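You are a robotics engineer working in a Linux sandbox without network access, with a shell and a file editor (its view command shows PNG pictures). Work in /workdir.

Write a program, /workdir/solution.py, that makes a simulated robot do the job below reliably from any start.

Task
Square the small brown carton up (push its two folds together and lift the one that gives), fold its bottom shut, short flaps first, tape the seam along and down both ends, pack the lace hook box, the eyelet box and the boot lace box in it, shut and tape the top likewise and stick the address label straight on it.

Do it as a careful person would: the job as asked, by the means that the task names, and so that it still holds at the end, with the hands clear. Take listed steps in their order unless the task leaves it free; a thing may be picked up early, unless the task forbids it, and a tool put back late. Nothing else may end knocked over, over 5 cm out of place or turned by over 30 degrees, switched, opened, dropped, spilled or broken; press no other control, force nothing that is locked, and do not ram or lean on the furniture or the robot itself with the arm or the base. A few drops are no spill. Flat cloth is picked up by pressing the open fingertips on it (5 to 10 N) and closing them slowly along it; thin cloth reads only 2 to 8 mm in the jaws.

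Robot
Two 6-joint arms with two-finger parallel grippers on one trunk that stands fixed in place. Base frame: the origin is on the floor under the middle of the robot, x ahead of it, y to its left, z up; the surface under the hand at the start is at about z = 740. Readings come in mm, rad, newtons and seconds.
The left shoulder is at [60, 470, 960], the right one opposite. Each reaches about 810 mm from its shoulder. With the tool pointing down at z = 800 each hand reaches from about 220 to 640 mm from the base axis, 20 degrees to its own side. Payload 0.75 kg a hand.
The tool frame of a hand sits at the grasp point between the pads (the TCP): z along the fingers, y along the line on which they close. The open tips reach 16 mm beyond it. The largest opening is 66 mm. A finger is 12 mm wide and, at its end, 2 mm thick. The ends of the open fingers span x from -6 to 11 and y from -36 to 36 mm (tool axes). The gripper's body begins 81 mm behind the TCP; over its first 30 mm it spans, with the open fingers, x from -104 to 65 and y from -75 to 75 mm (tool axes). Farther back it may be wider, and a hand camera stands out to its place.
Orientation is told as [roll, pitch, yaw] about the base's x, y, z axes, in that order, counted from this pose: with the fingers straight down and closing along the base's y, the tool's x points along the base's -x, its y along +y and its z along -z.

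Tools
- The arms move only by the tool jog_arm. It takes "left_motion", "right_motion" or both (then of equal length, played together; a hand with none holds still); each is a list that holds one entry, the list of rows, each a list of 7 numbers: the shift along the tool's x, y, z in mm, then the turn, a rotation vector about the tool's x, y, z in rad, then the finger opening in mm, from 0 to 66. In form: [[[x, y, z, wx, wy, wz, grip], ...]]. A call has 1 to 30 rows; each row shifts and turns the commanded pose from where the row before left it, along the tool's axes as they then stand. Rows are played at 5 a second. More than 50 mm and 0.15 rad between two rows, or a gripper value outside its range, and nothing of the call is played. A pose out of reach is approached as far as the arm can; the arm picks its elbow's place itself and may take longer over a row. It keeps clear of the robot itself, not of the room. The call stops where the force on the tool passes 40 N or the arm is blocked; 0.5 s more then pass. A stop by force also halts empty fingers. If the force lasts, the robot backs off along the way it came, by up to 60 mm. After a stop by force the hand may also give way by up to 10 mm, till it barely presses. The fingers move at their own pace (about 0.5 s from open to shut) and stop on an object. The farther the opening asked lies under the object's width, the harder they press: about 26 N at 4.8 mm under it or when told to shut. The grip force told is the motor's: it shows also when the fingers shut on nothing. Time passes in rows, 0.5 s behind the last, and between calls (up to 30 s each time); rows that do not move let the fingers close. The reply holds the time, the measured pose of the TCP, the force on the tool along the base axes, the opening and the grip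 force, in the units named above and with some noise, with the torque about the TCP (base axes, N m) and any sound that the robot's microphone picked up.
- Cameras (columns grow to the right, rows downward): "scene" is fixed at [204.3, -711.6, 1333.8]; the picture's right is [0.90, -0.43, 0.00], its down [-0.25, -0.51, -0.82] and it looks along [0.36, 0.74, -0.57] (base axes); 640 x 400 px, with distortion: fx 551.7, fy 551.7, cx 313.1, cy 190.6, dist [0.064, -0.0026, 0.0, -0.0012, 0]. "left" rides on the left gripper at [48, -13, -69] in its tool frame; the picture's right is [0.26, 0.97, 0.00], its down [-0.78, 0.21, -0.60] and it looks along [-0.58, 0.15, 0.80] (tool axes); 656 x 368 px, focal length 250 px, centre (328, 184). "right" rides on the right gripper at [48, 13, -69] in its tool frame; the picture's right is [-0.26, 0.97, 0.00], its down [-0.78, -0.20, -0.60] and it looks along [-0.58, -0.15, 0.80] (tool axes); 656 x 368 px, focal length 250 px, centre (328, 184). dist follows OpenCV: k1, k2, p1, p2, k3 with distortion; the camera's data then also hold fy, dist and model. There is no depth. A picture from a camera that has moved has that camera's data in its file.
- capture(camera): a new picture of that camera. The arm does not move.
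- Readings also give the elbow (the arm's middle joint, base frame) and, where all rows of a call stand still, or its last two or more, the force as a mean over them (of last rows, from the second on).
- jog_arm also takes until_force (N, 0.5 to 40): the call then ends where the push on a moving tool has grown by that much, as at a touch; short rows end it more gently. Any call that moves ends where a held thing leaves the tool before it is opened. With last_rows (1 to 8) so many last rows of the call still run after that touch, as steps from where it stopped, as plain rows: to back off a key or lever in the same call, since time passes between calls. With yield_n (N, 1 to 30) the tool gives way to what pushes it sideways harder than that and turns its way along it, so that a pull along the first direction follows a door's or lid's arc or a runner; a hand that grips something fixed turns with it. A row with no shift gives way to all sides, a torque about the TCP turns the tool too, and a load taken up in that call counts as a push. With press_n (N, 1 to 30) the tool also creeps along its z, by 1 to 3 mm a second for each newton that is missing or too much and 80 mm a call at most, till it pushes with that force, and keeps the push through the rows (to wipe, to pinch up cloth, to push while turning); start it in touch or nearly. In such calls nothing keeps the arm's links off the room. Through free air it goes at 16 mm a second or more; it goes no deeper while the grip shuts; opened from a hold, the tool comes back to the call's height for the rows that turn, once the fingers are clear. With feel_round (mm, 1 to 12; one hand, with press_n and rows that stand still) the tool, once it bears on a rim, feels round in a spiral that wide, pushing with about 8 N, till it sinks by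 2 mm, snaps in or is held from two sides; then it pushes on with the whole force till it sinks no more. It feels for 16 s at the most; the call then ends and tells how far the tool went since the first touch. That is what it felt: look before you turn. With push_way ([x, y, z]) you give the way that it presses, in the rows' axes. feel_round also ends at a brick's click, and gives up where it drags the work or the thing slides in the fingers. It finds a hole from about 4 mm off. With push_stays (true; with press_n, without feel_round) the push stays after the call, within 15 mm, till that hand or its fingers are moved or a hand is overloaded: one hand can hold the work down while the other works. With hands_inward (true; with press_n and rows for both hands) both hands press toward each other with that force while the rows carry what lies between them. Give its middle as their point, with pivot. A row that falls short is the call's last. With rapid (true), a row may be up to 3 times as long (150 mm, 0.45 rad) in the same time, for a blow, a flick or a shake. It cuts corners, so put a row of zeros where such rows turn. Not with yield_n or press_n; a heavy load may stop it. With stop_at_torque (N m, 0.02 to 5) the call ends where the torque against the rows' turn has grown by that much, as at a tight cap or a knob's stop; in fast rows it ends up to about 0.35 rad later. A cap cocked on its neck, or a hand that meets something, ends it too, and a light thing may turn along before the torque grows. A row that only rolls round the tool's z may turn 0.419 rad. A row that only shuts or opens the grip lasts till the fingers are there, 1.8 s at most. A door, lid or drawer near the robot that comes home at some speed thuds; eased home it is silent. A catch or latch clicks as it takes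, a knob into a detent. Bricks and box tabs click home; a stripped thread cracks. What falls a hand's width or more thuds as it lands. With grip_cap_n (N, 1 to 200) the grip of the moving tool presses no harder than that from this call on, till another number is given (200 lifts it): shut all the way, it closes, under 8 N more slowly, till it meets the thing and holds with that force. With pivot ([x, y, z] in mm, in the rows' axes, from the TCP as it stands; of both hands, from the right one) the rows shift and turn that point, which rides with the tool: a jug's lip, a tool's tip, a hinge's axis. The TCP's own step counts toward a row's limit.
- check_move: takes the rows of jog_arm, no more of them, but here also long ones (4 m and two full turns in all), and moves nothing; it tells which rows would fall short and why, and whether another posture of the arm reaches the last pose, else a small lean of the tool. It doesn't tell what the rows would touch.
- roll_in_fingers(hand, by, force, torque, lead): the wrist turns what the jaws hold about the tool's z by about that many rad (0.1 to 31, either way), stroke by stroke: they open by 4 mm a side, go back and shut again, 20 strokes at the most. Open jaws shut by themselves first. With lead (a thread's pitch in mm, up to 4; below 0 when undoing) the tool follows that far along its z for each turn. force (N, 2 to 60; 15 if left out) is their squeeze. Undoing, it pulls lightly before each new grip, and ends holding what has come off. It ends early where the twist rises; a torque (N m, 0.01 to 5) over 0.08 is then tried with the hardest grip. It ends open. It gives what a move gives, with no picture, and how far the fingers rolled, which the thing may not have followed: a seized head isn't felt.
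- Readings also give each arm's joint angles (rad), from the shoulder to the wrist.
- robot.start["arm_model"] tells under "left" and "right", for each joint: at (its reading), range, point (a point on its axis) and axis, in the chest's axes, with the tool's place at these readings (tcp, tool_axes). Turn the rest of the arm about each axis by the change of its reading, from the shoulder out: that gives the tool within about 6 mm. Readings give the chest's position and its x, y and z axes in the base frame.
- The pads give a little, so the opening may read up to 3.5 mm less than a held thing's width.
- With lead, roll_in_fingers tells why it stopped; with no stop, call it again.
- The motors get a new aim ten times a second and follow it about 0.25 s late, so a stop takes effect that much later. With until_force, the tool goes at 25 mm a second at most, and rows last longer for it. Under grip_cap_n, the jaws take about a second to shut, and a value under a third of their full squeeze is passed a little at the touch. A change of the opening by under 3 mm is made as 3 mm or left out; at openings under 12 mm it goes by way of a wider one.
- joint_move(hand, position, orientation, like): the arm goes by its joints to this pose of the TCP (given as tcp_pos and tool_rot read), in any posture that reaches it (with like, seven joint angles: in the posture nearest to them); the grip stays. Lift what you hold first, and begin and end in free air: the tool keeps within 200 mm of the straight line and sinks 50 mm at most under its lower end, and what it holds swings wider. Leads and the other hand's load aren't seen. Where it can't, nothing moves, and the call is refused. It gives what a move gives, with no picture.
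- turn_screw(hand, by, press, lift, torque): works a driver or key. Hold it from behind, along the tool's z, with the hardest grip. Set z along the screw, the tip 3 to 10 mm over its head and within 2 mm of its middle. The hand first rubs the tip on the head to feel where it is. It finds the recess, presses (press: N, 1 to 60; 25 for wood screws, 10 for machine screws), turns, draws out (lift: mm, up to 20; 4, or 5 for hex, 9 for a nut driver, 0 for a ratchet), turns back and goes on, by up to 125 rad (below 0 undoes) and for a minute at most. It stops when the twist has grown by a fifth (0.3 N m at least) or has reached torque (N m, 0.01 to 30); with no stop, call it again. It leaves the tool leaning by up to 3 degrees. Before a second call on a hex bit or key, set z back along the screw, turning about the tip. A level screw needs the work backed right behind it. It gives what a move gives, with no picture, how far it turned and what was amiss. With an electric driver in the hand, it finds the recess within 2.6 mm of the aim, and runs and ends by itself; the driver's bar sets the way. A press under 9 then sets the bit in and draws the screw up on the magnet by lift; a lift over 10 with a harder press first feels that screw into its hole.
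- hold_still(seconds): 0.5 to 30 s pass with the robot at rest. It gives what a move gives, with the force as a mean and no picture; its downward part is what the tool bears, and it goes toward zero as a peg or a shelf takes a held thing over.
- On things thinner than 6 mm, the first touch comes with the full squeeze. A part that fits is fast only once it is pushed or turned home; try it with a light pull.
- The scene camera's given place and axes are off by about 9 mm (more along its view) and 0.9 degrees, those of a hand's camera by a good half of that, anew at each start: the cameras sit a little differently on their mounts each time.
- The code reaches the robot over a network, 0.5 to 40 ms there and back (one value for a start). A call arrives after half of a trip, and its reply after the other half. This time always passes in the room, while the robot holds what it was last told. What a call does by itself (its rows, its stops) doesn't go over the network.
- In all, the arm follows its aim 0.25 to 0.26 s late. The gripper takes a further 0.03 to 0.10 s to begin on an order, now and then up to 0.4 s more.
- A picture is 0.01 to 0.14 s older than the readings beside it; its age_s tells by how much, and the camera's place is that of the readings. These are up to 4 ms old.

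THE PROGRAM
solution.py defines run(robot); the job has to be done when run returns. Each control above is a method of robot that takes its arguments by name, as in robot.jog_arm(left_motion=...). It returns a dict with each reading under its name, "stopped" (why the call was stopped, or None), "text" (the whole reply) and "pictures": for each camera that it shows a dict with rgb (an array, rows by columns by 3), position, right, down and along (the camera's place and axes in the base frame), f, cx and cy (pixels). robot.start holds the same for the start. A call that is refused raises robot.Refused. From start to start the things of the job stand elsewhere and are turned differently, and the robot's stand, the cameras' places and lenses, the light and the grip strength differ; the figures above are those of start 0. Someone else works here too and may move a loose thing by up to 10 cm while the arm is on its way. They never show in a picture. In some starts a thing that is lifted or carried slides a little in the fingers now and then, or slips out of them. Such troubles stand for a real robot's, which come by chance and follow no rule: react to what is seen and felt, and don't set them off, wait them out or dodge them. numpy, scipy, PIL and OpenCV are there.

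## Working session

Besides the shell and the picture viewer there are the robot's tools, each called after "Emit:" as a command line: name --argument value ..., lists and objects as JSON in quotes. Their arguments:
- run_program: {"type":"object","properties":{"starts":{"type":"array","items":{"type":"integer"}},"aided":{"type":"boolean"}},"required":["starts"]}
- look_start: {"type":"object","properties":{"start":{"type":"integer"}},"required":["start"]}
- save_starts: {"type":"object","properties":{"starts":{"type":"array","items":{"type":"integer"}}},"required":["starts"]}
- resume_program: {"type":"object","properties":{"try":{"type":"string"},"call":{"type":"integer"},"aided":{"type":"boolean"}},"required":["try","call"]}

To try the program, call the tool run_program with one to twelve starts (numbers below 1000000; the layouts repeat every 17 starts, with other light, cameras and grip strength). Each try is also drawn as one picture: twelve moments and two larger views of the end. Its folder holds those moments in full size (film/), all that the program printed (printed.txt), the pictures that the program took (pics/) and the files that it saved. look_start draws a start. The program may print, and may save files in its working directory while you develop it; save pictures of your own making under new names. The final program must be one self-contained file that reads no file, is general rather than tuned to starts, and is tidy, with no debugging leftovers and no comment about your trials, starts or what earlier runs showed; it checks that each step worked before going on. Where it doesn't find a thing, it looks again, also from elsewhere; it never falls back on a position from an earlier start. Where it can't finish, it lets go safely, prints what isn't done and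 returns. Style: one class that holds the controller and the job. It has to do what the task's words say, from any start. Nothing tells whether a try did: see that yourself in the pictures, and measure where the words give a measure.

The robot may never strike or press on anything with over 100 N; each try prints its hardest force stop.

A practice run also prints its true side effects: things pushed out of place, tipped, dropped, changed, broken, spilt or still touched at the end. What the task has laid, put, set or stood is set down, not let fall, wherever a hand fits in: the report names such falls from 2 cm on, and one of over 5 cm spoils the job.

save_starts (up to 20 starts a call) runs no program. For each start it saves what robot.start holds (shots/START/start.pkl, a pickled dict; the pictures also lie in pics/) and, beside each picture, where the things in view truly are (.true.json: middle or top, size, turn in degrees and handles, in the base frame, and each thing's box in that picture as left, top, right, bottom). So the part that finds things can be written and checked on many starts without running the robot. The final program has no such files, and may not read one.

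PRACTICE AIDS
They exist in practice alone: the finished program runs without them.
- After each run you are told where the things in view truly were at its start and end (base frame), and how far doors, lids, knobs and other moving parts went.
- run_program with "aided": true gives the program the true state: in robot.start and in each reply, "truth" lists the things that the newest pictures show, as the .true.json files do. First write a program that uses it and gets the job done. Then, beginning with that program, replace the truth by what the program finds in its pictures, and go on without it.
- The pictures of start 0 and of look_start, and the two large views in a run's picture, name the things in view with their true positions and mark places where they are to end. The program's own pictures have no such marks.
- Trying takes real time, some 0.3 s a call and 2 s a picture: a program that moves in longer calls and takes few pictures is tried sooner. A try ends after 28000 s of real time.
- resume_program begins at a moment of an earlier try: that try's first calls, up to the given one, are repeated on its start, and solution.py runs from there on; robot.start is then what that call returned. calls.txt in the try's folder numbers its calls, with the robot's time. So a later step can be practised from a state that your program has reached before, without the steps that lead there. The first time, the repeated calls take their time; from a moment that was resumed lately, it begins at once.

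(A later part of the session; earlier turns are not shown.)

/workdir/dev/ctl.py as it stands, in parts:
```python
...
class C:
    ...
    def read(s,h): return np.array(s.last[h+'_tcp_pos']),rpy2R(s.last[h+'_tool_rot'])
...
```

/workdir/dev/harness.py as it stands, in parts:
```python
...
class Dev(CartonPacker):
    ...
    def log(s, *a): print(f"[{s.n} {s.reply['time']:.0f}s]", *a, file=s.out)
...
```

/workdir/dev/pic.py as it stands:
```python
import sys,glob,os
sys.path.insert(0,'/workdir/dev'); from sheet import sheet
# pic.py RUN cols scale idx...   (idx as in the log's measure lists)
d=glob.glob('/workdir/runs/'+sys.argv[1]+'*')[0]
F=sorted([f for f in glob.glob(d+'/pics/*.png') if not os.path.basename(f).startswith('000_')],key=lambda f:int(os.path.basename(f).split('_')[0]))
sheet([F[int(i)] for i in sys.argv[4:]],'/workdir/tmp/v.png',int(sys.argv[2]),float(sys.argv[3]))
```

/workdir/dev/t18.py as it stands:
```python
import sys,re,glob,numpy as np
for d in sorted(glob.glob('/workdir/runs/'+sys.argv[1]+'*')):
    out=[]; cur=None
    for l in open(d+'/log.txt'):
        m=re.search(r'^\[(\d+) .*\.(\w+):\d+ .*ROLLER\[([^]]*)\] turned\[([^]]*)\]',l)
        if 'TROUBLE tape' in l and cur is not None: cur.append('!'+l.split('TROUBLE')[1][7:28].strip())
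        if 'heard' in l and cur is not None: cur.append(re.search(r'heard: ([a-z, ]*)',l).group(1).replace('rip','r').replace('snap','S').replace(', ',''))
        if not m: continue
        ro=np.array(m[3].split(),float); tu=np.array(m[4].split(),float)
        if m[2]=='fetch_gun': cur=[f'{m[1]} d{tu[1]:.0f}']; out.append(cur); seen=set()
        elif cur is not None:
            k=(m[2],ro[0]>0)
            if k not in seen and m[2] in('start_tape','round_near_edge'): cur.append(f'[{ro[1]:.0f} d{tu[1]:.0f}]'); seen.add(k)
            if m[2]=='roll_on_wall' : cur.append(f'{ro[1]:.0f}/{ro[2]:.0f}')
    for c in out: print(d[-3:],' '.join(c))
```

```bash
cd /workdir; cat dev/sg.sh; sed -n 386,430p runs/100_start211/log.txt | cut -c1-260 | grep -v set_down; sed -n 1,80p dev/harness.py
```

```text
#!/bin/bash
# sg.sh RUN from to : log lines of calls from..to, short
awk -v a=$2 -v b=$3 '{n=substr($1,2)+0; if(n>=a&&n<=b) print}' /workdir/runs/$1/log.txt | grep -v "\.settle\|SAVED" | sed "s/'leftB': 90, //; s/'frontB': 90, //; s/'backB': 90, //; s/'rightB': 90,* *//; s/tilt 90 //; s/  */ /g; s/'//g; s/\[ /[/g; s/\. / /g; s/\.\]/]/g" | cut -c1-${W:-220}
[522 1131s] ===== pack2
[526 1138s]   measure carton [84, 85] from [ 363.5 -182.1   53.1   93.1    2.4    1.8    1.4   15.6] to [ 363.6 -182.3   53.1   93.1    2.6    1.6    0.8   14.5] sup 0.98 sh 0.85 TRUE [ 358.5 -184.5  792. ] 52.0 tilt 90 W 87.3 {'frontB': 90, 'leftB': 90, 'back
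[526 1138s]   choose left (0, 70, 0, 2) room 10 [ 61.  14. 113. -25.  47.  81.] 0.0s
[528 1142s]   measure boot lace box [86] from [334.6 151.2   3.6 749. ] to [330.8 151.4   3.3 749. ] sup 1.00 sh 0.90 TRUE [331.0, 148.0, 764.0] -87.0 tilt 0
[529 1143s]    .pick:1818  L tip[333.2 154.9 783.2] m[-0.5 3.4 -1.8] F[-3 6 3] 
[530 1144s]    .settle:504  L tip[334.8 151.8 784.8] m[1  0.2 -0.2] F[-6 9 2] 
[531 1145s]    .pick:1820  L tip[336.2 148.7 759.8] m[2.4 -2.9 -0.2] F[-0 -0 4] 
[532 1146s]    .settle:504  L tip[332 154.4 757.3] m[-1.7 2.9 -2.7] F[5 -8 -7] 
[533 1146s]    .settle:504  L tip[334.3 152 762.5] m[0.5 0.5 2.5] F[5 -7 -6] 
[534 1147s]    .settle:504  L tip[334.4 149.4 762.1] m[0.7 -2.1 2.1] F[1 -3 2] 
[535 1149s]    .fingers:519  L tip[334.3 149.6 761.9] m[0.5 -2  1.9] F[-1 -2 5] w42.5 g33.4 
[536 1151s]    .pick:1825  L tip[333.9 150.3 830.3] m[0.2 -1.2 0.3] F[1 1 -8] w42.5 g33.0 
[539 1155s]    .settle:504  L tip[303.4  1.2 768.8] m[0.4 1.2 -2.2] F[-0 2 -5] w42.5 g33.1 
[540 1156s]    .settle:504  L tip[302.8 -1 771.4] m[-0.2 -1  0.4] F[-1 2 -8] w42.5 g32.8 
[546 1163s]    .fingers:519  L tip[304.3 -2.8 755.4] m[1.3 -2.8 1.4] F[4 -8 -6] 
[547 1164s]    .lay_down:1864  L tip[303.8 -1.4 848.5] m[0.8 -1.4 4.5] F[0 1 -6] 
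[548 1168s]   choose right (0, 76, 22, -4) room 16 [ 68.  37.  74. -14.  65.  73.] 0.0s
[551 1175s]   measure boot lace box [87] from [300.   0.   0. 740.] to [303.6  -3.8   0.2 740. ] sup 1.00 sh 0.95 TRUE [299.0, -6.0, 755.0] -90.0 tilt 0
[552 1176s]    .pick:1818  R tip[327.5 -4.6 781.6] m[0.7 -0.9 -0.2] F[1 2 5] 
[553 1178s]    .pick:1820  R tip[327.4 -4.7 756.3] m[0.6 -1.1 -0.4] F[0 1 4] 
[554 1180s]    .fingers:519  R tip[327.6 -4.7 756 ] m[0.8 -1 -0.8] F[-0 -2 6] w42.5 g32.7 
[555 1182s]    .pick:1825  R tip[327.8 -4.3 823.4] m[1 -0.6 -3.4] F[1 -1 -8] w42.5 g32.6 
[555 1182s]   choose right 1 room 84 [ 41.   9.  97.   9.  63. -40.] 0.0s
[558 1190s]    .settle:504  R tip[367.3 -160.9 951.5] m[-0.1 0.1 -3.8] F[9 10 1] w42.5 g32.6 
[559 1191s]    .settle:504  R tip[368.3 -161.6 956.7] m[0.9 -0.5 1.4] F[2 1 -8] w42.5 g32.7 
[560 1192s]    .settle:504  R tip[367.6 -161.1 957.2] m[0.3 -0.1 1.9] F[-1 -2 -2] w42.5 g32.4 
[561 1193s]    .pack:1905  R tip[367.7 -160  893.7] m[0.3 1 8.4] F[1 1 8] w42.7 g33.1 
[562 1196s]    .pack:1906  R tip[343.4 -167  891.9] m[-0.6 2.8 6.6] F[-7 -6 1] w42.5 g33.4 TRUE [ 330.5 -147.8  792. ] 73.0 tilt 85 W 87.3 {'frontB': 90, 'leftB': 90, 'backB': 90, 'rightB': 90, 'frontT': -4}
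[563 1196s]    .settle:504  R tip[343.9 -169  887.8] m[-0.1 0.7 2.5] F[-5 -4 2] w42.5 g32.9 TRUE [ 331.5 -147.8  792. ] 73.0 tilt 86 W 87.3 {'frontB': 90, 'leftB': 90, 'backB': 90, 'rightB': 90, 'frontT': -4}
[564 1197s]    .settle:504  R tip[344.2 -170.8 885.9] m[0.2 -1  0.7] F[2 3 7] w42.5 g32.8 
[565 1199s]    .pack:1908  R tip[346.6 -174.6 834.9] m[5.1 -1.5 9.7] F[1 -1 20] w42.5 g33.4 TRUE [ 329.5 -146.8  792. ] 73.0 tilt 90 W 87.3 {'frontB': 90, 'leftB': 90, 'backB': 90, 'rightB': 90, 'frontT': -4, 'backT': -2}
[566 1200s]    .settle:504  R tip[347.2 -174.5 833.7] m[5.7 -1.3 8.4] F[3 -7 29] w42.5 g32.3 TRUE [ 329.5 -146.8  792. ] 73.0 tilt 90 W 87.3 {'frontB': 90, 'leftB': 90, 'backB': 90, 'rightB': 90, 'frontT': -4, 'backT': -3}
[567 1200s]    .settle:504  R tip[340.1 -170.5 828.9] m[-1.3 2.7 3.6] F[1 -3 24] w42.5 g33.2 TRUE [ 329.2 -146.   792. ] 72.0 tilt 90 W 87.3 {'frontB': 90, 'leftB': 90, 'backB': 90, 'rightB': 90, 'frontT': -10, 'backT': 6}
[568 1201s]    .settle:504  R tip[340.2 -170.1 828.5] m[-1.3 3  3.2] F[-6 -8 28] w42.5 g33.1 
[569 1202s]   !! jog_arm ['stopped in row 3 (right hand): the force on the tool passed its limit at 48 N (the readings are from after the stop); the commanded pose is now the measured one'] [4.1 0.3 4.4] [ 1.7 -0.1  3.7]
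[569 1202s]    .pack:1910  R tip[341.5 -169.6 827.3] m[0 0 0] F[2 -0 4] w42.4 g32.6 TRUE [ 330.2 -145.   792. ] 72.0 tilt 90 W 87.3 {'frontB': 90, 'leftB': 90, 'backB': 90, 'rightB': 90, 'frontT': -9, 'backT': 6}
[569 1202s] TROUBLE pack2 the move was stopped (stopped in row 3 (right hand): the force on the tool passed its limit at 48 N (the readings are from after the stop); the commanded pose is now the measured one) @pack>move
[575 1216s]   !! jog_arm ['stopped in row 4 (right hand): the force on the tool passed its limit at 45 N (the readings are from after the stop); the commanded pose is now the measured one'] [-0.6  0.5 -0.6] [-3.9 -6.6 -0.2]


# ======================================================================== dev harness
import sys, pickle, time, traceback, marshal, types, glob, os, json
np.set_printoptions(precision=1, suppress=True, linewidth=220)
class Spy:
    def __init__(y, robot, s): y.r = robot; y.s = s
    def __getattr__(y, k): return getattr(y.r, k)
    def capture(y, camera):
        y.got = r = y.r.capture(camera=camera); y.s.n += 1; y.s.take(r); return r
class Dev(CartonPacker):
    def __init__(s, robot):
        s.n = 0; s.T = {}; s.shots = []; s.trace = []; s.out = open('log.txt', 'w', buffering=1); s.t0 = time.time()
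        super().__init__(Spy(robot, s)); s.take(robot.start)
    def log(s, *a): print(f"[{s.n} {s.reply['time']:.0f}s]", *a, file=s.out)
    def take(s, r):
        s.fresh = {t['name'].replace('small brown carton ', ''): t for t in r.get('truth', [])}; s.T.update(s.fresh)
    def call(s, control, **k):
        s.n += 1
        try: r = super().call(control, **k)
        except s.robot.Refused as e: s.n -= 1; s.log('  REFUSED', control, str(e)[:200]); raise
        s.take(r)
        ex = [x for x in r['text'].split('\n') if not x.startswith(('left_', 'right_', 'chest', 'time', 'right joints', 'left joints', 'stops so far', 'Stops so far'))]
        if ex and control != 'capture': s.log('  !!', control, [x[:200] for x in ex], np.array(r['left_force']), np.array(r['right_force']))
        return r
    def snap(s, camera):
        v = super().snap(camera); r = s.reply; v.index = len(s.shots)
        s.shots.append(dict(n=s.n, cam=camera, reply={k: x for k, x in r.items() if k not in ('pictures', 'truth')}, T=dict(s.T), fresh=list(s.fresh),
            nominal=s.nominal, pic={k: x for k, x in s.robot.got['pictures'][camera].items() if k != 'rgb'}, mount=dict(s.mount), off={h: s.arm[h].offset for h in SIDE},
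            things={k: t.at.copy() for k, t in s.things.items()}, stage=getattr(s, 'stage', '')))
        return v
    def name_of(s, thing): return next((k for k, t in s.things.items() if t is thing), str(thing.colours))
    def measure(s, views, thing, guess):
        at, sup = super().measure(views, thing, guess)
        s.log('  measure', s.name_of(thing), [v.index for v in views], 'from', np.array(guess), 'to', at, f'sup {sup:.2f} sh {s.share(views, thing.colours, thing.shape(at)):.2f}', s.true_of(thing)); return at, sup
    def true_of(s, thing):
        if len(thing.colours) == 4: return ''
        k = {'card': 'small brown carton', 'blue': 'lace hook box', 'yellow': 'eyelet box', 'green': 'boot lace box', 'white': 'address label', 'red': 'red tape gun'}[thing.colours[0]]
        if s.name_of(thing) == 'board': k = 'goods board'
        t = s.T.get(k)
        if not t: return ''
        if k == 'small brown carton' and 'left wall' in s.T:
            W = s.T['left wall']['now']; fl = {k.replace(' flap', '').replace(' bottom', 'B').replace(' top', 'T'): round(v['now']) for k, v in s.T.items() if 'flap' in k and abs(v['now']) > 2}
            c = np.array(t['centre'], float)
            if c[2] > 770:
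                sg = 1 if c[2] > 830 else -1; u = level(t['yaw']); v = np.cross(Z, u) * sg; c = c + v * 1.75 + blend(u, v, W) * 70
            return f"TRUE {c} {t['yaw']} tilt {t['tilt']} W {W} {fl}"
        return f"TRUE {t['centre']} {t['yaw']} tilt {t['tilt']}"
    def align(s, views, colours, shape, guess, *a):
        at, sup = super().align(views, colours, shape, guess, *a)
        if len(guess) < 3: s.log('  align', [v.index for v in views], at, f'sup {sup:.2f}', s.T.get('red tape gun', {}).get('centre'))
        return at, sup
    def calibrate(s, views):
        sup = super().calibrate(views); s.log('calibrate', f'{sup:.2f}', s.things['carton'].at, s.true_of(s.things['carton']), {h: np.degrees(a.offset) for h, a in s.arm.items()}, s.mount); return sup
    def choose(s, hand, options, *a, **k):
        t = time.time(); seen = []; b = super().choose(hand, ((seen.append(o) or o) for o in options), *a, **k)
        if sys._getframe(1).f_code.co_name == 'prepare' and b.room < 5: s.log('  WHY', [why(s, hand, p, *a[:2]) for c, p in seen[:8]])
        if sys._getframe(1).f_code.co_name == 'prepare' and (b.room < 5 or getattr(b, 'choice', 0) is not None): s.log('  choose', hand, getattr(b, 'choice', None), f'room {b.room:.0f}', np.degrees(getattr(b, 'start', 0)).round(), f'{time.time() - t:.1f}s')
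        return b
    def follow(s, paths, pushes=None):
        try:
            super().follow(paths, pushes)
            if getattr(s, 'watch', 0) and s.arm['right'].held and s.arm['right'].push.any(): s.snap('scene')
        finally:
            for h in paths:
                a = s.arm[h]; s.trace.append(dict(h=h, n=s.n, who=sys._getframe(1).f_code.co_name, cmd=inverse(h, [a.command], np.sign(a.goal[4]))[0], q=s.read_joints(h), sense=a.sense, push=a.push, held=bool(a.loads), F=s.reply[h + '_force'], adrift=a.adrift, rows=len(paths[h]), last=np.diff(np.array(paths[h])[-3:], axis=0)))
            f = sys._getframe(1)
            while f.f_code.co_name in ('play', 'move', 'nudge', 'follow', 'roll_to', 'press_on', 'fold_both', 'dab'): f = f.f_back
            if f.f_code.co_name not in ('travel', 'withdraw'):
                out = ''
                for h in SIDE:
                    a = s.arm[h]
                    if h in paths or a.push.any():
                        p, R = s.pose(h); out += f" {h[0].upper()} tip{(p + R @ a.tip).round(1)} m{s.miss(h)} F{np.array(s.reply[h + '_force']).round()}" + (f" w{s.width(h)} g{s.reply[h + '_grasp_force']}" if abs(s.width(h) - a.grip) > 0.5 else '')
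                if s.arm['right'].held and s.arm['right'].held[0] == 'tape gun' and 'red tape gun' in s.fresh and type(s) is Dev and 'carton' in s.things: out += s.roller()
                c = s.things.get('carton'); tr = s.true_of(c) if c else ''
                s.log(f'   .{f.f_code.co_name}:{f.f_lineno}', out.replace('[ ', '[').replace('  ', ' ').replace('. ', ' ').replace('.]', ']'), tr if tr != getattr(s, 'tr', '') else ''); s.tr = tr
    def wait(s, seconds):
        r = super().wait(seconds)
        if seconds > 1: s.log('   .wait', r['left_width'], r['right_width'], r['right_grasp_force'], s.true_of(s.things['carton']))
```

```bash
cd /workdir; python3 dev/pic.py 100_start211 3 0.8 84 85 87 88 89 90; grep -n "" runs/100_start211/calls.txt | sed -n 556,566p | cut -c1-200; ls runs/100_start211/film
```

```text
556:556 1188.2 s jog_arm
557:557 1189.5 s jog_arm
558:558 1190.2 s jog_arm
559:559 1190.9 s jog_arm
560:560 1191.7 s jog_arm
561:561 1193.2 s jog_arm
562:562 1195.7 s jog_arm
563:563 1196.4 s jog_arm
564:564 1197.1 s jog_arm
565:565 1199.0 s jog_arm
566:566 1199.8 s jog_arm
00_0s.png
01_49s.png
02_110s.png
03_204s.png
04_331s.png
05_471s.png
06_624s.png
07_756s.png
08_911s.png
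09_1105s.png
10_1285s.png
11_1431s.png
```

View /workdir/tmp/v.png

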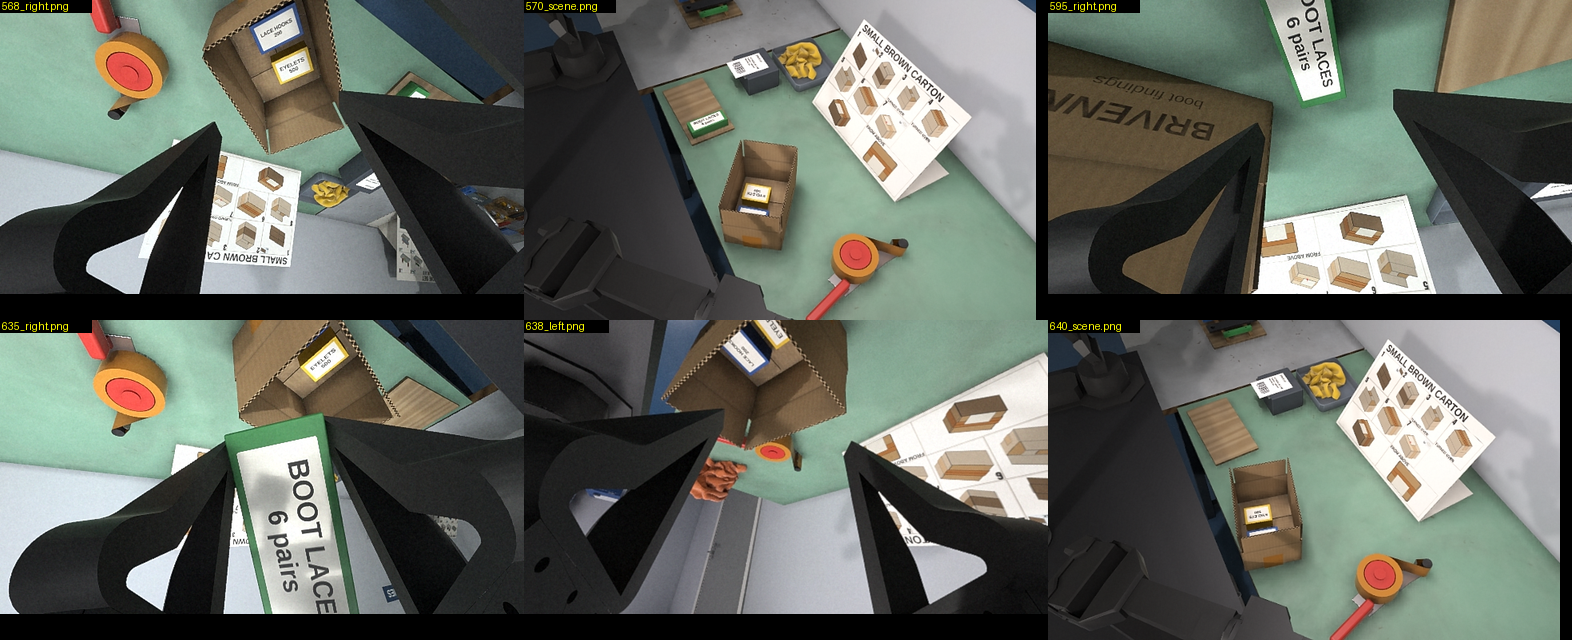

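```bash
cd /workdir; cat > dev/t60.py <<'E'
import glob,re,numpy as np,sys
rows=[]
for f in sorted(glob.glob('runs/09[6-9]_*/log.txt')+glob.glob('runs/100_*/log.txt')):
    L=open(f).read().split('\n'); stage=''; seq=[]
    for l in L:
        if '=====' in l: 
            stage=l.split()[-1]; seq=[]
        m=re.search(r'\.pack:(\d+)\s+R tip\[([^\]]*)\] m\[([^\]]*)\] F\[([^\]]*)\]',l)
        if m:
            seq.append(np.array(m.group(3).split(),float))
            if len(seq)==4: rows.append((f.split('/')[1],stage,np.array(seq)))
A=np.array([r[2] for r in rows]); print(len(A))
for i,n in enumerate(['entered','mouth','inside','rest']):
    print(n,'z mean %.1f sd %.1f'%(A[:,i,2].mean(),A[:,i,2].std()),np.sort(A[:,i,2])[-8:], 'xy',np.sort(np.hypot(A[:,i,0],A[:,i,1]))[-5:].round(1))
for r in rows:
    if r[2][0,2]>5 or r[2][2,2]>6 or r[2][3,2]>8: print(r[0],r[1],r[2][:,2])
E
python3 dev/t60.py; cat src/40_survey.py
```

```text
129
entered z mean 2.3 sd 2.7 [ 5.1  5.1  5.7  6.   8.4 13.8 15.5 16.6] xy [3.9 4.1 4.2 4.5 4.9]
mouth z mean 1.5 sd 2.6 [ 4.4  4.5  5.   5.9  6.6 12.2 13.2 14.6] xy [3.8 4.  4.6 6.5 6.9]
inside z mean 0.9 sd 2.7 [ 2.9  3.7  3.7  3.7  7.6  9.7 13.4 20.9] xy [4.9 5.3 5.5 7.7 8.7]
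rest z mean 1.6 sd 2.1 [4.8 4.9 5.2 5.2 6.  6.2 6.3 7. ] xy [4.  4.  4.4 5.1 5.1]
097_start170 pack0 [ 0.6  0.2 13.4  3.2]
097_start170 pack1 [ 0.8 -0.5 20.9  0.2]
097_start170 pack2 [ 2.2  3.5  7.6 -3. ]
097_start180 pack1 [ 5.1  4.5  2.3 -0.2]
098_start193 pack0 [ 5.7  3.6 -1.3  4.1]
098_start194 pack2 [5.1 4.2 0.7 0.9]
099_start204 pack0 [13.8  5.9 -5.   4.9]
099_start204 pack1 [16.6 13.2 -1.1  0. ]
099_start204 pack1 [15.5 14.6 -0.3  0. ]
100_start211 pack2 [8.4 6.6 9.7 0. ]
100_start213 pack1 [ 6.   5.  -0.5  4.3]

    # ---------------------------------------------------------------------------------------------------- survey

    def calibration_poses(self, hand, count):
        """Joint angles, as different from each other as can be, at which the hand's camera sees the flat carton."""
        carton, obstacles, usable = self.things['carton'].at, self.obstacles(), []
        for _ in range(2500):
            target = np.r_[carton[:2], TABLE] + yawed(carton[2]) @ self.random.uniform([-70, -80, 0], [210, 80, 0])
            pose = self.vantage(hand, target, *self.random.uniform([-180, 35, 200, -180], [180, 90, 430, 180]))
            q = inverse(hand, [pose], self.random.choice([1, -1]))
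            if np.isfinite(q).all() and abs(q[0, 4]) > 0.3 and self.room(hand, q, obstacles)[0] > 25:
                usable.append(q[0])
        usable, chosen = np.array(usable), [self.arm[hand].goal]
        for _ in range(count):
            nearest = np.linalg.norm((usable[:, None] - chosen) * [2, 2, 2, 1, 1.5, 1], axis=2).min(1)
            chosen.append(usable[nearest.argmax()])
        for i in range(1, count):
            chosen[i:] = sorted(chosen[i:], key=lambda q: row_count(chosen[i - 1], q))
        return chosen[1:]

    def calibrate(self, views):
        """Find the joints' offsets and the cameras' mounts from views of the flat carton; gives the fit's support."""
        carton = self.things['carton']

        def shape(values):
            self.mount = dict(zip(self.mount, values[3:21].reshape(3, 6).copy()))
            for hand, offset in zip(SIDE, np.radians(values[21:]).reshape(2, 6)):
                arm = self.arm[hand]
                arm.goal, arm.offset = arm.goal + offset - arm.offset, offset
            return carton.shape(np.r_[values[:3], carton.at[3]])

        spread = [40, 40, 8] + [15, 15, 15, 1.5, 1.5, 1.5] + [12, 12, 12, 1, 1, 1] * 2 + [2, 1, 1, 5, 5, 5] * 2
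        values, support = self.align(views, carton.colours, shape, np.r_[carton.at[:3], np.zeros(30)], spread,
                                     (45, 30, 20, 12, 7, 4, 3))
        shape(values)
        carton.at[:3] = values[:3]
        return support

    def overview(self, hand, spread=0):
        """Pictures of a hand's half of the table, taken from a little elsewhere if a spread is given."""
        side, views = SIDE[hand], []
        for x, y in {'left': ((320, 170), (490, 170), (330, 0)), 'right': ((320, -500), (490, -500))}[hand]:
            target = np.r_[[x, y] + self.random.normal(0, spread, 2), TABLE + 30]
            views.append(self.peek(hand, target, side * self.random.normal(12, spread), 70, 370))
        return views

    def add(self, name, shape, at, marks=(), more=(), spread=(12, 12, 8, 0), yaws=range(-90, 90, 10), bulk=None):
        """Enter a thing: its shape, the parameters of that and their spread, its colours, and what it fills."""
        self.things[name] = Record(shape=shape, at=np.array(at, float), spread=spread, marks=marks, colours=marks + more,
                                   yaws=yaws, bulk=bulk, least=-np.inf)
        return self.things[name]

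    def base_under(self, name, at):
        """What one of the goods would stand on at this place, and how high: the table, the board or another of them."""
        bases = [(TABLE, name)]
        for base, size in [('board', BOARD), *((box, GOODS[box][1]) for box in GOODS if box != name and box in self.things)]:
            middle, axes = self.place_of(base)
            if (np.abs((at[:2] - middle[:2]) @ axes[:2, :2]) < np.divide(size[:2], 2)).all():
                bases.append((middle[2] + size[2], base))
        return max(bases)[::-1]

    def recognise(self, name, views, *guesses):
        """Fit a thing to the views from these guesses on, and take the best fit if they bear it out."""
        thing = self.things[name]
        at, support = max((self.measure(views, thing, guess) for guess in guesses), key=lambda fit: fit[1])
        if name in GOODS and 'board' in self.things and self.base_under(name, at)[1] != at[3]:
            at, support = self.measure(views, thing, np.r_[at[:3], self.base_under(name, at)[1]])
        share = self.share(views, thing.colours, thing.shape(at))
        if share > 0.52 and support > max(0.1, 1.12 - share) if name in GOODS else share > 0.6 and support > 0.45:
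            thing.at = at
        return thing.at is at

    def find(self, name, views, hand):
        """Search the table for a thing; if these views do not show it well, look again from elsewhere."""
        for attempt in range(4):
            if self.recognise(name, views, self.scan(views, self.things[name])):
                return
            views = self.overview(hand, 40) + (self.overview(other(hand), 40) if attempt else [])
        raise RuntimeError(f'the {name} was not found')

    def refresh(self, name, views, hand, slides=(0,)):
        """Measure a thing anew, or search for it if it has gone; gives how far it is from where it was thought.

        The slides tell how far it may have been pushed along its length.
        """
        thing = self.things[name]
        before = thing.at
        guesses = [np.r_[before[:2] + slide * level(before[2])[:2], before[2:]] for slide in slides]
        if not self.recognise(name, views, *guesses):
            self.find(name, views, hand)
        return np.linalg.norm(thing.at[:2] - before[:2]) + 1.5 * abs(wrap(thing.at[2] - before[2], 180))

    def inspect(self, name, *hands, dip=50, distance=380, slides=(0,)):
        """Measure a thing with these hands' cameras and the scene camera; gives the views."""
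        middle, views = np.vstack(self.things[name].shape(self.things[name].at)).mean(0), []
        for hand in hands:
            views.append(self.peek(hand, middle, bearing(middle - shoulder(hand)), dip, distance))
            self.park(hand)
        views.append(self.snap('scene'))
        self.refresh(name, views, hands[0], slides)
        return views

    def reach_for(self, hand, name, way, choices, opening, ignore=()):
        """Go to the start of the best way to a thing, and again as long as it is then seen elsewhere; gives the way."""
        for _ in range(4):
            choice = self.prepare(hand, ((choice, way(*choice)) for choice in choices), (name, *ignore), opening)
            goal = self.arm[hand].goal
            if self.refresh(name, [self.snap(hand)], hand) < 15 and self.arm[hand].goal is goal:
                return way(*choice)
        raise RuntimeError(f'the {name} does not stay in its place')

    def survey(self):
        """Calibrate on the flat carton, then find everything else."""
        self.add('unknown', resting([block((520, 1400, 85))]), (450, -100, 0, TABLE))
        for camera in self.mount:
            self.snap(camera)
        for hand in SIDE:
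            self.park(hand)
        carton = self.add('carton', lying_carton, (400, 0, 0, 2), ('card',), ('amber',), yaws=range(-175, 0, 5))
        for _ in range(3):
            views = [self.snap('scene')]
            self.find('carton', views, 'right')
            for hand in SIDE:
                for q in self.calibration_poses(hand, 11):
                    with suppress(RuntimeError):
                        self.travel(hand, q)
                        views.append(self.snap(hand))
                self.park(hand)
            views.append(self.snap('scene'))
            before, after = (self.measure([view], carton, carton.at)[0] for view in (views[0], views[-1]))
            if np.abs(before - after).max() < 4 and self.calibrate(views[:-1]) > 0.7:
                break
        else:
            raise RuntimeError('the cameras could not be calibrated')
        left, right = self.overview('left') + views[-1:], self.overview('right') + views[-1:]
        mat, cells = self.plan_view(views + left + right, ('mat',), TABLE)
        self.edge = cells[np.argmax((mat[:, np.abs(cells[0, :, 1] + 200) < 400] > 0.3).mean(1) > 0.35), 0, 0]
        for name, (colour, size) in GOODS.items():
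            self.add(name, resting([block(size)]), (400, 0, 0, TABLE + BOARD[2]), (colour, 'white'))
            self.find(name, left, 'left')
        board = self.add('board', resting([block(BOARD)]), (400, 0, 0, TABLE), ('card',))
        board.at = self.measure(left, board, np.r_[self.things['eyelet box'].at[:3], TABLE])[0]
        self.add('label', resting([block(LABEL)]), (400, 0, 0, TABLE + FEEDER[2]), ('white',),
                 bulk=resting([block(LABEL), block(FEEDER, 25) - Z * FEEDER[2]]))
        self.find('label', left, 'left')
        self.add('tape gun', resting(GUN_BODY[:2]), (400, 0, 0, TABLE + 29), ('red', 'amber'), ('cloth',),
                 yaws=range(-60, 61, 10), bulk=resting(GUN_BODY))
        self.find('tape gun', right, 'right')
        del self.things['unknown']
```

```bash
cd /workdir; python3 dev/t18.py 100 | cut -c1-200 | head -60; sed -n 80,130p dev/harness.py | grep -n "roller" -A14 | head -40
```

```text
211 277 d2
211 278 d2 [7 d2] 10/-40 9/-38 r 5/-38 r 3/-10 r rr r rr r [12 d1] r 12/-23 r 12/-50 S
212 260 d2
212 261 d2 [9 d2] 11/-50 r 10/-44 r -1/-18 r rr rr rr r [4 d0] 3/-22 6/-23 5/-24 r 3/-24 r 2/-52 S
212 829 d1
212 830 d1 [-1 d1] r 2/-48 rr -8/-12 r rr rr rr r [-7 d-1] -6/-19 -8/-17 -10/-18 r -8/-19 r -14/-50 rS
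213 360 d-0
213 361 d-2 [-16 d-2] -17/-53 -17/-47 -17/-48 -15/-47 -17/-41 -19/-39 -16/-50 -4/-53 r -4/-42 r 0/-22 r rr rr r rr r [-3 d-4] -3/-27 0/-26 -0/-27 r 0/-27 r -4/-49 S -6/-55
213 751 d-1
213 752 d-2 [-20 d-2] -18/-51 -18/-48 -18/-48 -18/-45 -21/-39 -21/-38 -22/-53 -9/-53 r -8/-42 r rr -12/-19 r rr rr rr r [-10 d-5] -13/-29 -16/-30 -16/-31 -30/-27 -33/-27 -36/-26 -34/-41 -21/-41 -27/-2
214 272 d1
214 273 d-0 [-3 d0] 1/-45 r -3/-42 r r -8/-12 r rrr r rr r [-9 d-2] -10/-20 -8/-19 -8/-19 r -10/-20 r -15/-53 -16/-52 -12/-73 1/-73 r 0/-51 S thud !the move was stopped !the tape gun was not !the tape
215 290 d0
215 291 d3 [7 d3] 9/-46 9/-40 9/-40 10/-40 r -6/-39 r -6/-18 r rr rr r rr [8 d1] 7/-18 r 8/-19 r 5/-50 S
215 653 d-0
215 654 d-0 [-3 d-0] r -4/-46 r r -5/-10 r rrr r rr r [-10 d-1] -10/-18 -12/-19 r -11/-19 r -16/-49 S
216 272 d2
216 273 d2 [11 d3] 14/-44 r 14/-42 r 2/-12 r rrr r rr r [14 d2] 13/-30 r 15/-30 r 13/-60 S
216 650 d2
216 651 d2 [7 d1] r 4/-45 r 6/-11 r rr rr r rr [1 d-0] 2/-21 r 0/-23 r -0/-52 SrS
217 306 d-3
217 307 d-2 [-12 d-1] r -11/-53 r -12/-22 r rr r rr r [-11 d-0] -4/-25 r -5/-27 r -7/-51 S
217 758 d-1
217 759 d-1 [-14 d-2] -14/-45 -17/-42 -16/-43 -15/-42 -18/-34 -18/-33 -19/-46 -5/-46 r -6/-35 r -11/-14 r rr S r S r S r [-14 d-9] -16/-20 -17/-19 -17/-21 -30/-18 -38/-15 -38/-17 -35/-27 -20/-28 -27/-
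217 955 d-1
217 956 d-2 [-13 d-2] -13/-48 -15/-45 -15/-46 -15/-44 -18/-38 -20/-36 -17/-50 -4/-50 r -7/-40 rr -10/-17 r rr S [-78 d-22] -79/6 -81/11 -80/15 -81/20 -83/24 -85/31 -80/-9 -65/-10 -69/27 -67/-8 -91/-12
217 1126 d-2
217 1127 d-2 [-16 d-2] r -14/-44 r -11/-8 r rrr r r rr [-3 d-4] 2/-26 r 2/-27 rSr -2/-56 S
218 270 d1
218 271 d1 [0 d1] 1/-45 1/-40 r 1/-41 r r -3/-13 r rr rr rr r [-6 d-1] -6/-30 r -6/-31 r -11/-59 S
218 612 d1
218 613 d1 [1 d1] r 1/-46 r 1/-14 r rr rr r rr [-7 d-1] -7/-24 -8/-24 r -8/-26 rSr -13/-54 S
219 278 d2
219 279 d2 [5 d2] r 3/-42 r -3/-10 r rrr r rr r [7 d1] r 8/-25 r 8/-51 S
219 646 d2
219 647 d3 [10 d3] r 12/-40 r 15/-1 r rrr r rr r [6 d2] 6/-21 4/-23 r 5/-22 r 5/-53 SrSrSrSr !the move was stopped
219 730 d1
219 731 d1
220 305 d0
220 306 d-0 [-4 d0] r -5/-46 r -6/-15 r rrr r r rr [-7 d-1] r -9/-28 r -5/-57 S !the move was stopped
220 382 d1
220 383 d0
220 699 d-0
220 700 d-1 [-11 d-1] r -9/-44 r r -6/-11 r rr rr rr rr [-10 d-2] r -9/-26 rSr -12/-56 S
221 320 d0
221 321 d1 [-4 d0] r -9/-40 r -9/-8 r rr rr r rr [-6 d0] r -7/-16 r -9/-47 S
221 719 d1
221 720 d2 [-12 d-1] r -10/-51 r -9/-14 r rr rr r rr [8 d-1] r 13/-23 r 12/-52 SrS
222 316 d-1
222 317 d-1 [-13 d-1] r -11/-41 r -13/-8 r rr r rr r [6 d-1] 6/-22 5/-22 r 4/-22 r 3/-52 S
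222 698 d-1
222 699 d-1 [-12 d-1] r -11/-44 r r -14/-9 r rrr r rr r [4 d-2] 1/-20 1/-20 r 3/-19 r -4/-50 S
3:    def roller(s):
4-        g = s.T['red tape gun']; c = np.array(g['centre'], float); d = np.array(g['handles'][0]) - c; G0 = s.pose('right')[1] @ s.arm['right'].grasp[1].T
5-        def f(w):
6-            G = turn(w) @ G0; y = np.radians(g['yaw'])
7-            return np.r_[(G @ [-93.4, -17.5, 0] - d) / .5, (np.degrees(np.arccos(np.clip(G[2, 2], -1, 1))) - g['tilt']) / .3, (G[1, 0] * np.cos(y) - G[0, 0] * np.sin(y)) / (.005 * np.hypot(G[0, 0], G[1, 0]) + 1e-3)]
8-        w = least_squares(f, np.zeros(3)).x; G = turn(w) @ G0; t = s.T['small brown carton']; u = level(t['yaw']); v = np.cross(Z, u) * (1 if t['centre'][2] > 830 else -1)
9-        m = np.array(t['centre'], float) + v * 1.75 + blend(u, v, s.T['left wall']['now']) * 70 + Z * 53.5; far = u * np.sign(u @ level(s.things['carton'].at[2])); B = np.c_[far, np.cross(Z, far), Z]
10-        return f" ROLLER{(c + G @ GUN_ROLLER - m) @ B} turned{w @ G0} axle{np.degrees(G[:, 2] @ B)[[0, 2]]}"
11-    def err(s, h, tag=''):
12-        s.log('  ', tag, h, 'at', s.pose(h)[0], 'miss', s.miss(h), 'F', np.array(s.reply[h + '_force']), 'w', s.width(h))
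13-    def save(s, name):
14-        import copy
15-        d = {k: v for k, v in s.__dict__.items() if k not in ('robot', 'reply', 'trace', 'shots', 'out', 't0', 'res')}
16-        d['things'] = {k: (t.colours, t.at, {a: b for a, b in vars(t).items() if a not in ('colours', 'at', 'shape', 'bulk')}, pack_fn(t.shape), pack_fn(t.bulk)) for k, t in s.things.items()}
17-        d['arm'] = {h: Record(**{**vars(a), 'held': a.held and (a.held[0], Record(**{**vars(a.held[1]), 'shape': pack_fn(a.held[1].shape), 'bulk': pack_fn(a.held[1].bulk)}))}) for h, a in s.arm.items()}
```

```bash
cd /workdir; awk '/===== pack0/,/===== pack2/' runs/099_start204/log.txt | grep -v "settle\|set_down\|fingers\|\.pick" | sed "s/'leftB': 90, //; s/'frontB': 90, //; s/'backB': 90, //; s/'rightB': 90,* *//; s/tilt 90 //; s/  */ /g; s/'//g; s/\[ /[/g; s/\. / /g; s/\.\]/]/g" | cut -c1-230 | head -50
```

```text
[476 1017s] ===== pack0
[480 1026s] measure carton [81, 82] from [364.2 -180.7 53.1 92.2 3 2.3 1.7 1 ] to [364.4 -181.6 53.2 92.8 3.3 2.7 0.7 15.3] sup 0.93 sh 0.99 TRUE [366.9 -180.5 792 ] 54.0 W 87.3 {leftB: 92, }
[480 1026s] choose left (0, 70, 0, 2) room 14 [59 11 116 -24 43 71] 0.0s
[482 1030s] measure lace hook box [83] from [337.6 155.8 -4.7 749 ] to [335.9 154.6 -4.8 749 ] sup 0.98 sh 1.00 TRUE [338.0, 154.0, 766.0] 86.0 tilt 0
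[501 1054s] .lay_down:1886 L tip[303.1 -3 842.4] m[0.1 -3 0.4] F[-0 -1 -6] 
[502 1057s] choose right (0, 66, 20, -4) room 21 [73 34 80 -26 61 85] 0.0s
[505 1067s] measure lace hook box [84] from [300 0 0 740] to [302.8 -1.9 0.3 740 ] sup 1.00 sh 1.00 TRUE [303.0, -3.0, 757.0] 90.0 tilt 0
[513 1076s] choose right 1 room 80 [39 3 106 18 54 -48] 0.0s
[518 1085s] .pack:1927 R tip[357.1 -152 908.1] m[2.7 7.5 17.4] F[-1 -3 26] w49.7 g23.2 TRUE [347 -207 742] 35.0 tilt 0 W 87.3 {leftB: 92, }
[519 1088s] .pack:1928 R tip[332.5 -156 908.6] m[2.4 12.6 17.8] F[-6 -1 15] w49.7 g23.7 
[521 1089s] !! jog_arm [stopped in row 1 (right hand): the force on the tool passed its limit at 40 N (the readings are from after the stop); the commanded pose is now the measured one] [-1.5 0.2 -3 ] [-1.5 -1.1 0.3]
[535 1110s] .lay_down:1886 R tip[330.5 1.1 867.7] m[3.5 3 8.4] F[-1 0 -6] 
[554 1151s] measure carton [85, 86, 87] from [364.4 -181.6 53.2 92.8 3.3 2.7 0.7 15.3] to [342.1 -187 35 90.9 28.1 30.3 -7 13.1] sup 0.62 sh 0.98 TRUE [346 -209 742] 35.0 tilt 0 W 87.3 {leftB: 92, }
[554 1151s] WHY [base#1/s25@6/10, base#1/s29@6/10, base#1/s25@6/10, joint5@9/10, straight@8/10, joint3@9/10, base#1/s25@5/10, joint5@6/10]
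[554 1151s] choose right (68, 0) room -8 [56 -24 142 -12 41 28] 0.0s
[554 1151s] ===== pack0
[558 1155s] measure boot lace box [88, 89] from [350.9 326.4 -4.9 749 ] to [350.1 323.7 -4.8 749 ] sup 0.79 sh 0.81 TRUE [351.0, 325.0, 764.0] 86.0 tilt 0
[562 1160s] measure eyelet box [90, 91] from [345.7 241.7 -5 749 ] to [344.2 239.3 -5.5 749 ] sup 0.86 sh 0.80 TRUE [344.0, 241.0, 765.0] 86.0 tilt 0
[566 1167s] measure lace hook box [92, 93] from [302.8 -1.9 0.3 740 ] to [303.8 -1 0.3 740 ] sup 0.95 sh 0.93 TRUE [306.0, -1.0, 757.0] 91.0 tilt 0
[570 1177s] measure carton [94, 95] from [342.1 -187 35 90.9 28.1 30.3 -7 13.1] to [330.6 -190.5 34.7 91.5 3.3 17.2 -10.7 20.6] sup 0.72 sh 0.99 TRUE [346 -209 742] 35.0 tilt 0 W 87.3 {leftB: 92, }
[570 1177s] choose right (0, 66, 20, -4) room 21 [72 34 80 -26 60 84] 0.0s
[573 1185s] measure lace hook box [96] from [303.8 -1 0.3 740 ] to [305.7 0.1 0.9 740 ] sup 1.00 sh 1.00 TRUE [306.0, -1.0, 757.0] 91.0 tilt 0
[581 1194s] choose right -1 room 81 [51 -2 112 -19 53 50] 0.0s
[586 1202s] .pack:1927 R tip[358.1 -198.5 906.3] m[5 2.2 15.5] F[-4 -1 21] w49.7 g24.3 TRUE [348 -208 742] 35.0 tilt 0 W 87.3 {leftB: 92, }
[587 1205s] .pack:1928 R tip[352.5 -221.6 907.1] m[9.5 3.1 16.4] F[-1 -5 10] w49.7 g23.8 TRUE [348 -208 742] 35.0 tilt 0 W 87.4 {leftB: 92, }
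[589 1207s] !! jog_arm [stopped in row 1 (right hand): the force on the tool passed its limit at 40 N (the readings are from after the stop); the commanded pose is now the measured one] [-1 0.1 -1.9] [-1.2 -0.2 2.7]
[603 1224s] .lay_down:1886 R tip[331.6 0.8 852.1] m[1.7 0.3 3.8] F[-0 -2 -7] 
[621 1265s] measure carton [97, 98, 99] from [330.6 -190.5 34.7 91.5 3.3 17.2 -10.7 20.6] to [334.9 -193.1 34.9 89.1 29.4 2.8 -7.6 18.9] sup 0.41 sh 0.96 TRUE [347 -208 742] 35.0 tilt 0 W 87.4 {leftB: 92, }
[621 1265s] measure carton [97, 98, 99] from [315 -205 30 91.5 3.3 17.2 -10.7 20.6] to [318.6 -194 27.8 82.8 21.8 0 -3.6 79.5] sup 0.21 sh 0.95 TRUE [347 -208 742] 35.0 tilt 0 W 87.4 {leftB: 92, }
[625 1275s] measure carton [100, 101] from [285 -245 130 91.5 3.3 17.2 -10.7 20.6] to [291.1 -193.9 124.3 85.1 -11.7 17.2 -10.7 20.6] sup 0.94 sh 0.98 TRUE [347 -208 742] 35.0 tilt 0 W 87.4 {leftB: 92, }
[625 1275s] choose right (58, 0) room 16 [12 10 109 -150 -77 56] 0.0s
[628 1289s] .push_back:1349 R tip[362.3 -301.5 782.8] m[-1.8 -0.6 -0.7] F[4 1 6] 
[631 1295s] .push_back:1352 R tip[262.1 -231 786 ] m[2 4.1 2.5] F[6 5 -10] TRUE [307 -152 742] 2.0 tilt 0 W 87.4 {leftB: 92, }
[632 1296s] !! jog_arm ["right hand out of reach, approached as far as the arm can: row 1 (row 1: the arm would meet the robots body; short by 14.0 mm and 0.0 rad)"] [4.2 -0.5 -0.1] [6.5 7.2 -7.9]
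[632 1296s] .push_back:1354 R tip[256.3 -236.3 784.9] m[0 0 0] F[6 7 -8] TRUE [307 -152 742] 1.0 tilt 0 W 87.4 {leftB: 92, }
[632 1296s] WHY [base#1/s26@6/10, base#1/s29@7/10, base#1/s26@6/10, base#1/s29@8/10, base#1/s26@6/10, base#1/s29@6/10, base#1/s26@6/10, base#1/s29@6/10]
[632 1296s] choose right (68, 0) room 1 [74 21 89 -21 79 117] 0.1s
[636 1308s] !! jog_arm [stopped in row 4 (right hand): the force on the tool passed its limit at 47 N (the readings are from after the stop); the commanded pose is now the measured one] [-0.3 0.2 -3 ] [-1.6 -1.8 3.3]
[636 1308s] .push_back:1349 R tip[244.8 -84.9 891.4] m[0 0 0] F[-2 -2 3] TRUE [307 -152 743] 1.0 tilt 2 W 87.4 {leftB: 92, }
[636 1308s] ===== pack0
[641 1312s] measure boot lace box [102, 103] from [350.1 323.7 -4.8 749 ] to [350.5 323.8 -4.8 749 ] sup 0.82 sh 0.81 TRUE [351.0, 325.0, 764.0] 86.0 tilt 0
[645 1317s] measure eyelet box [104, 105] from [344.2 239.3 -5.5 749 ] to [344.2 239.1 -5.1 749 ] sup 0.86 sh 0.80 TRUE [344.0, 241.0, 765.0] 86.0 tilt 0
[649 1324s] measure lace hook box [106, 107] from [305.7 0.1 0.9 740 ] to [305.7 -3.3 0.8 740 ] sup 0.79 sh 0.56 TRUE [308.0, -3.0, 757.0] 92.0 tilt 0
[649 1324s] measure lace hook box [106, 107] from [180 -235 30 740] to [150 -247 30 740] sup 0.00 sh 0.89 TRUE [308.0, -3.0, 757.0] 92.0 tilt 0
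[655 1334s] measure lace hook box [108, 109, 110] from [305 0 10 740] to [306 -3.4 1.1 740 ] sup 0.97 sh 0.99 TRUE [308.0, -3.0, 757.0] 92.0 tilt 0
[661 1345s] measure carton [111, 112] from [324.2 -150 53 85.1 -11.7 17.2 -10.7 20.6] to [307.2 -129.7 0.7 91.3 75 14.4 0.2 6.1] sup 0.72 sh 0.99 TRUE [307 -152 742] 1.0 tilt 0 W 87.3 {leftB: 91, }
[661 1345s] TROUBLE pack0 there is no place to pass the lace hook box on @pack>pass_on>passing_place
[679 1385s] measure carton [113, 114, 115] from [307.2 -129.7 0.7 91.3 75 14.4 0.2 6.1] to [307.4 -129.5 0.8 89.7 27.2 20.4 -7.9 4.7] sup 0.54 sh 0.98 TRUE [307 -152 742] 1.0 tilt 0 W 87.3 {leftB: 91, }
[679 1385s] choose right (68, 180) room 7 [65 55 29 -10 115 -29] 0.0s
[681 1394s] .push_back:1349 R tip[303.2 -30.5 781.9] m[-2.9 -0.5 -1.6] F[2 6 4] TRUE [308 -155 742] 2.0 tilt 0 W 87.3 {leftB: 91, backT: 12}
```

```bash
cd /workdir; W=250 dev/sg.sh 100_start214 305 335 | cut -c1-250 | sed 's/TRUE.*W/W/' | head -40
```

```text
[305 687s] .roll_on_wall:1623 L tip[349 -150.1 917.3] m[-3.2 -1.2 2.2] F[-1 2 23] R tip[299.9 -253.3 908.2] m[5.5 3.4 7.6] F[4 -5 2] w22.7 g21.3 ROLLER[-116.4 -10.3 -20.2] turned[0.4 -1.7 -4.9] axle[0 1] 
[306 688s] .roll_on_wall:1623 L tip[349.1 -150 917.3] m[-3.1 -1.1 2.2] F[-1 2 24] R tip[300.7 -249.6 911.8] m[4 5.4 8.5] F[1 -6 3] w22.8 g20.6 ROLLER[-116.2 -8.1 -19.2] turned[0.4 -2 -6.1] axle[0 1] 
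[307 689s] .roll_on_wall:1623 L tip[349.1 -150 917.3] m[-3.1 -1.1 2.2] F[-1 1 24] R tip[303.2 -247.4 914.9] m[4.1 5.9 8.7] F[4 -1 2] w23.4 g21.5 ROLLER[-116.3 -8.4 -19.4] turned[1.9 -2.4 -7.2] axle[-1.1 -0 ] 
[308 690s] !! jog_arm [heard: rip] [-1.4 1.2 23.2] [2.6 -1.8 1 ]
[308 690s] .roll_on_wall:1623 L tip[349.1 -150 917.3] m[-3.1 -1.1 2.2] F[-1 1 23] R tip[305.5 -245.7 917.5] m[4.1 5.9 8.4] F[3 -2 1] w23.9 g21.2 ROLLER[-115.8 -9.8 -20.3] turned[4.1 -3.1 -8 ] axle[-2.8 -1 ] 
[309 692s] !! jog_arm [heard: rip] [-1.3 2 23.5] [4.3 -1.8 1.4]
[309 692s] .touch_wall:1632 L tip[349.2 -149.9 917.5] m[-3 -1 2.4] F[-1 2 24] R tip[307.5 -242.7 921.5] m[3.9 7.4 9.5] F[4 -2 1] w24.8 g20.7 ROLLER[-116.8 -11.6 -21.3] turned[11.6 -5.6 -9.1] axle[-9.2 -6 ] 
[310 693s] .roll_on_wall:1623 L tip[349.2 -149.9 917.5] m[-3 -1 2.4] F[-2 1 24] R tip[309.9 -245 890.7] m[6.3 5 8.7] F[-3 -8 2] w25.1 g21.1 ROLLER[-117.7 -15.1 -52.6] turned[12.2 -5.9 -9.4] axle[-10.4 -6 ] 
[311 694s] .roll_on_wall:1623 L tip[349.2 -149.9 917.5] m[-3 -1 2.4] F[-1 1 24] R tip[310.4 -244 892.5] m[4.6 4.4 7.5] F[-2 -8 -0] w25.4 g20.9 ROLLER[-116.5 -16.1 -51.6] turned[13.7 -6.8 -9.3] axle[-11.9 -7 ] 
[312 696s] .roll_on_wall:1623 L tip[349.3 -149.9 917.5] m[-2.9 -1 2.4] F[-2 2 24] R tip[288.2 -258.7 864.5] m[1.2 3.2 2 ] F[-10 0 -10] w24.5 g21.4 ROLLER[-143.9 -12.5 -72.9] turned[11.7 -5 -8.5] axle[-10.2 -5.1] 
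[313 697s] .roll_on_wall:1623 L tip[349.3 -149.8 917.5] m[-2.9 -0.9 2.4] F[-1 2 23] R tip[280.4 -248.4 863.9] m[0.3 2.6 1.4] F[6 -7 1] w24.5 g21.1 ROLLER[-143.1 0.7 -72.7] turned[11.6 -4.8 -8.2] axle[-9.7 -5 ] 
[314 698s] !! jog_arm [heard: rip] [-1.2 1 23.1] [4.3 -3.3 0.7]
[314 698s] .roll_on_wall:1623 L tip[349.3 -149.8 917.5] m[-2.9 -0.9 2.4] F[-1 1 23] R tip[301.3 -233.7 891.7] m[3.8 4.8 8.6] F[4 -3 1] w24.8 g20.8 ROLLER[-116.2 0.1 -50.8] turned[12 -5.4 -8.8] axle[-9.5 -6 ] 
[315 700s] !! jog_arm [heard: snap] [-1.6 1.7 24 ] [-16.3 -10.7 -7.3]
[315 700s] .finish_tape:1686 L tip[349.3 -149.8 917.4] m[-2.9 -0.9 2.3] F[-2 2 24] R tip[300.5 -225.4 888.8] m[4 6.4 9.1] F[-16 -11 -7] w25.9 g21.0 ROLLER[-120.7 3.2 -51.6] turned[15.4 -6.5 -9.9] axle[-13.3 -6 ] W 87.9 {
[316 701s] .finish_tape:1688 L tip[349.4 -149.8 917.5] m[-2.8 -0.9 2.4] F[-1 2 24] R tip[267.2 -250.4 868.5] m[0.2 2.5 -1 ] F[5 3 -12] w24.4 g20.5 ROLLER[-158.7 2.4 -64.1] turned[11.3 -5.3 -8.3] axle[-10.2 -3 ] W 87.9 {l
[317 703s] .finish_tape:1688 L tip[349.4 -149.7 917.5] m[-2.8 -0.8 2.4] F[-2 2 24] R tip[266.6 -251.3 957.2] m[-0.4 1.5 -2.3] F[-5 2 -14] w24.3 g21.1 ROLLER[-157.7 2.3 25.1] turned[11.5 -5.2 -7.7] axle[-10.4 -3 ] 
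[318 704s] .finish_tape:1689 L tip[351 -148.5 922.6] m[-1.2 0.4 -4.5] F[-0 3 -9] ROLLER[-159.7 1.6 24.7] turned[11.8 -5.2 -8.4] axle[-10.7 -3 ] W 87.9 {leftB: 94, rightB: 93}
[320 711s] !! jog_arm [heard: thud, stopped in row 16 (right hand): the held thing left the tool; the commanded pose is now the measured one] [3 -9.1 3.8] [0.8 2.7 -2.3]
[320 711s] TROUBLE tape1 the move was stopped (stopped in row 16 (right hand): the held thing left the tool; the commanded pose is now the measured one) @shut_and_tape>return_gun>travel
[324 722s] .fingers:519 L tip[350.7 -148.3 1036.1] m[-0.9 -0.3 -0.2] F[0 0 -0] 
[330 734s] .fingers:519 L tip[379.5 469.7 1097 ] m[-1.7 -0.3 -2.7] F[8 -2 3] 
```

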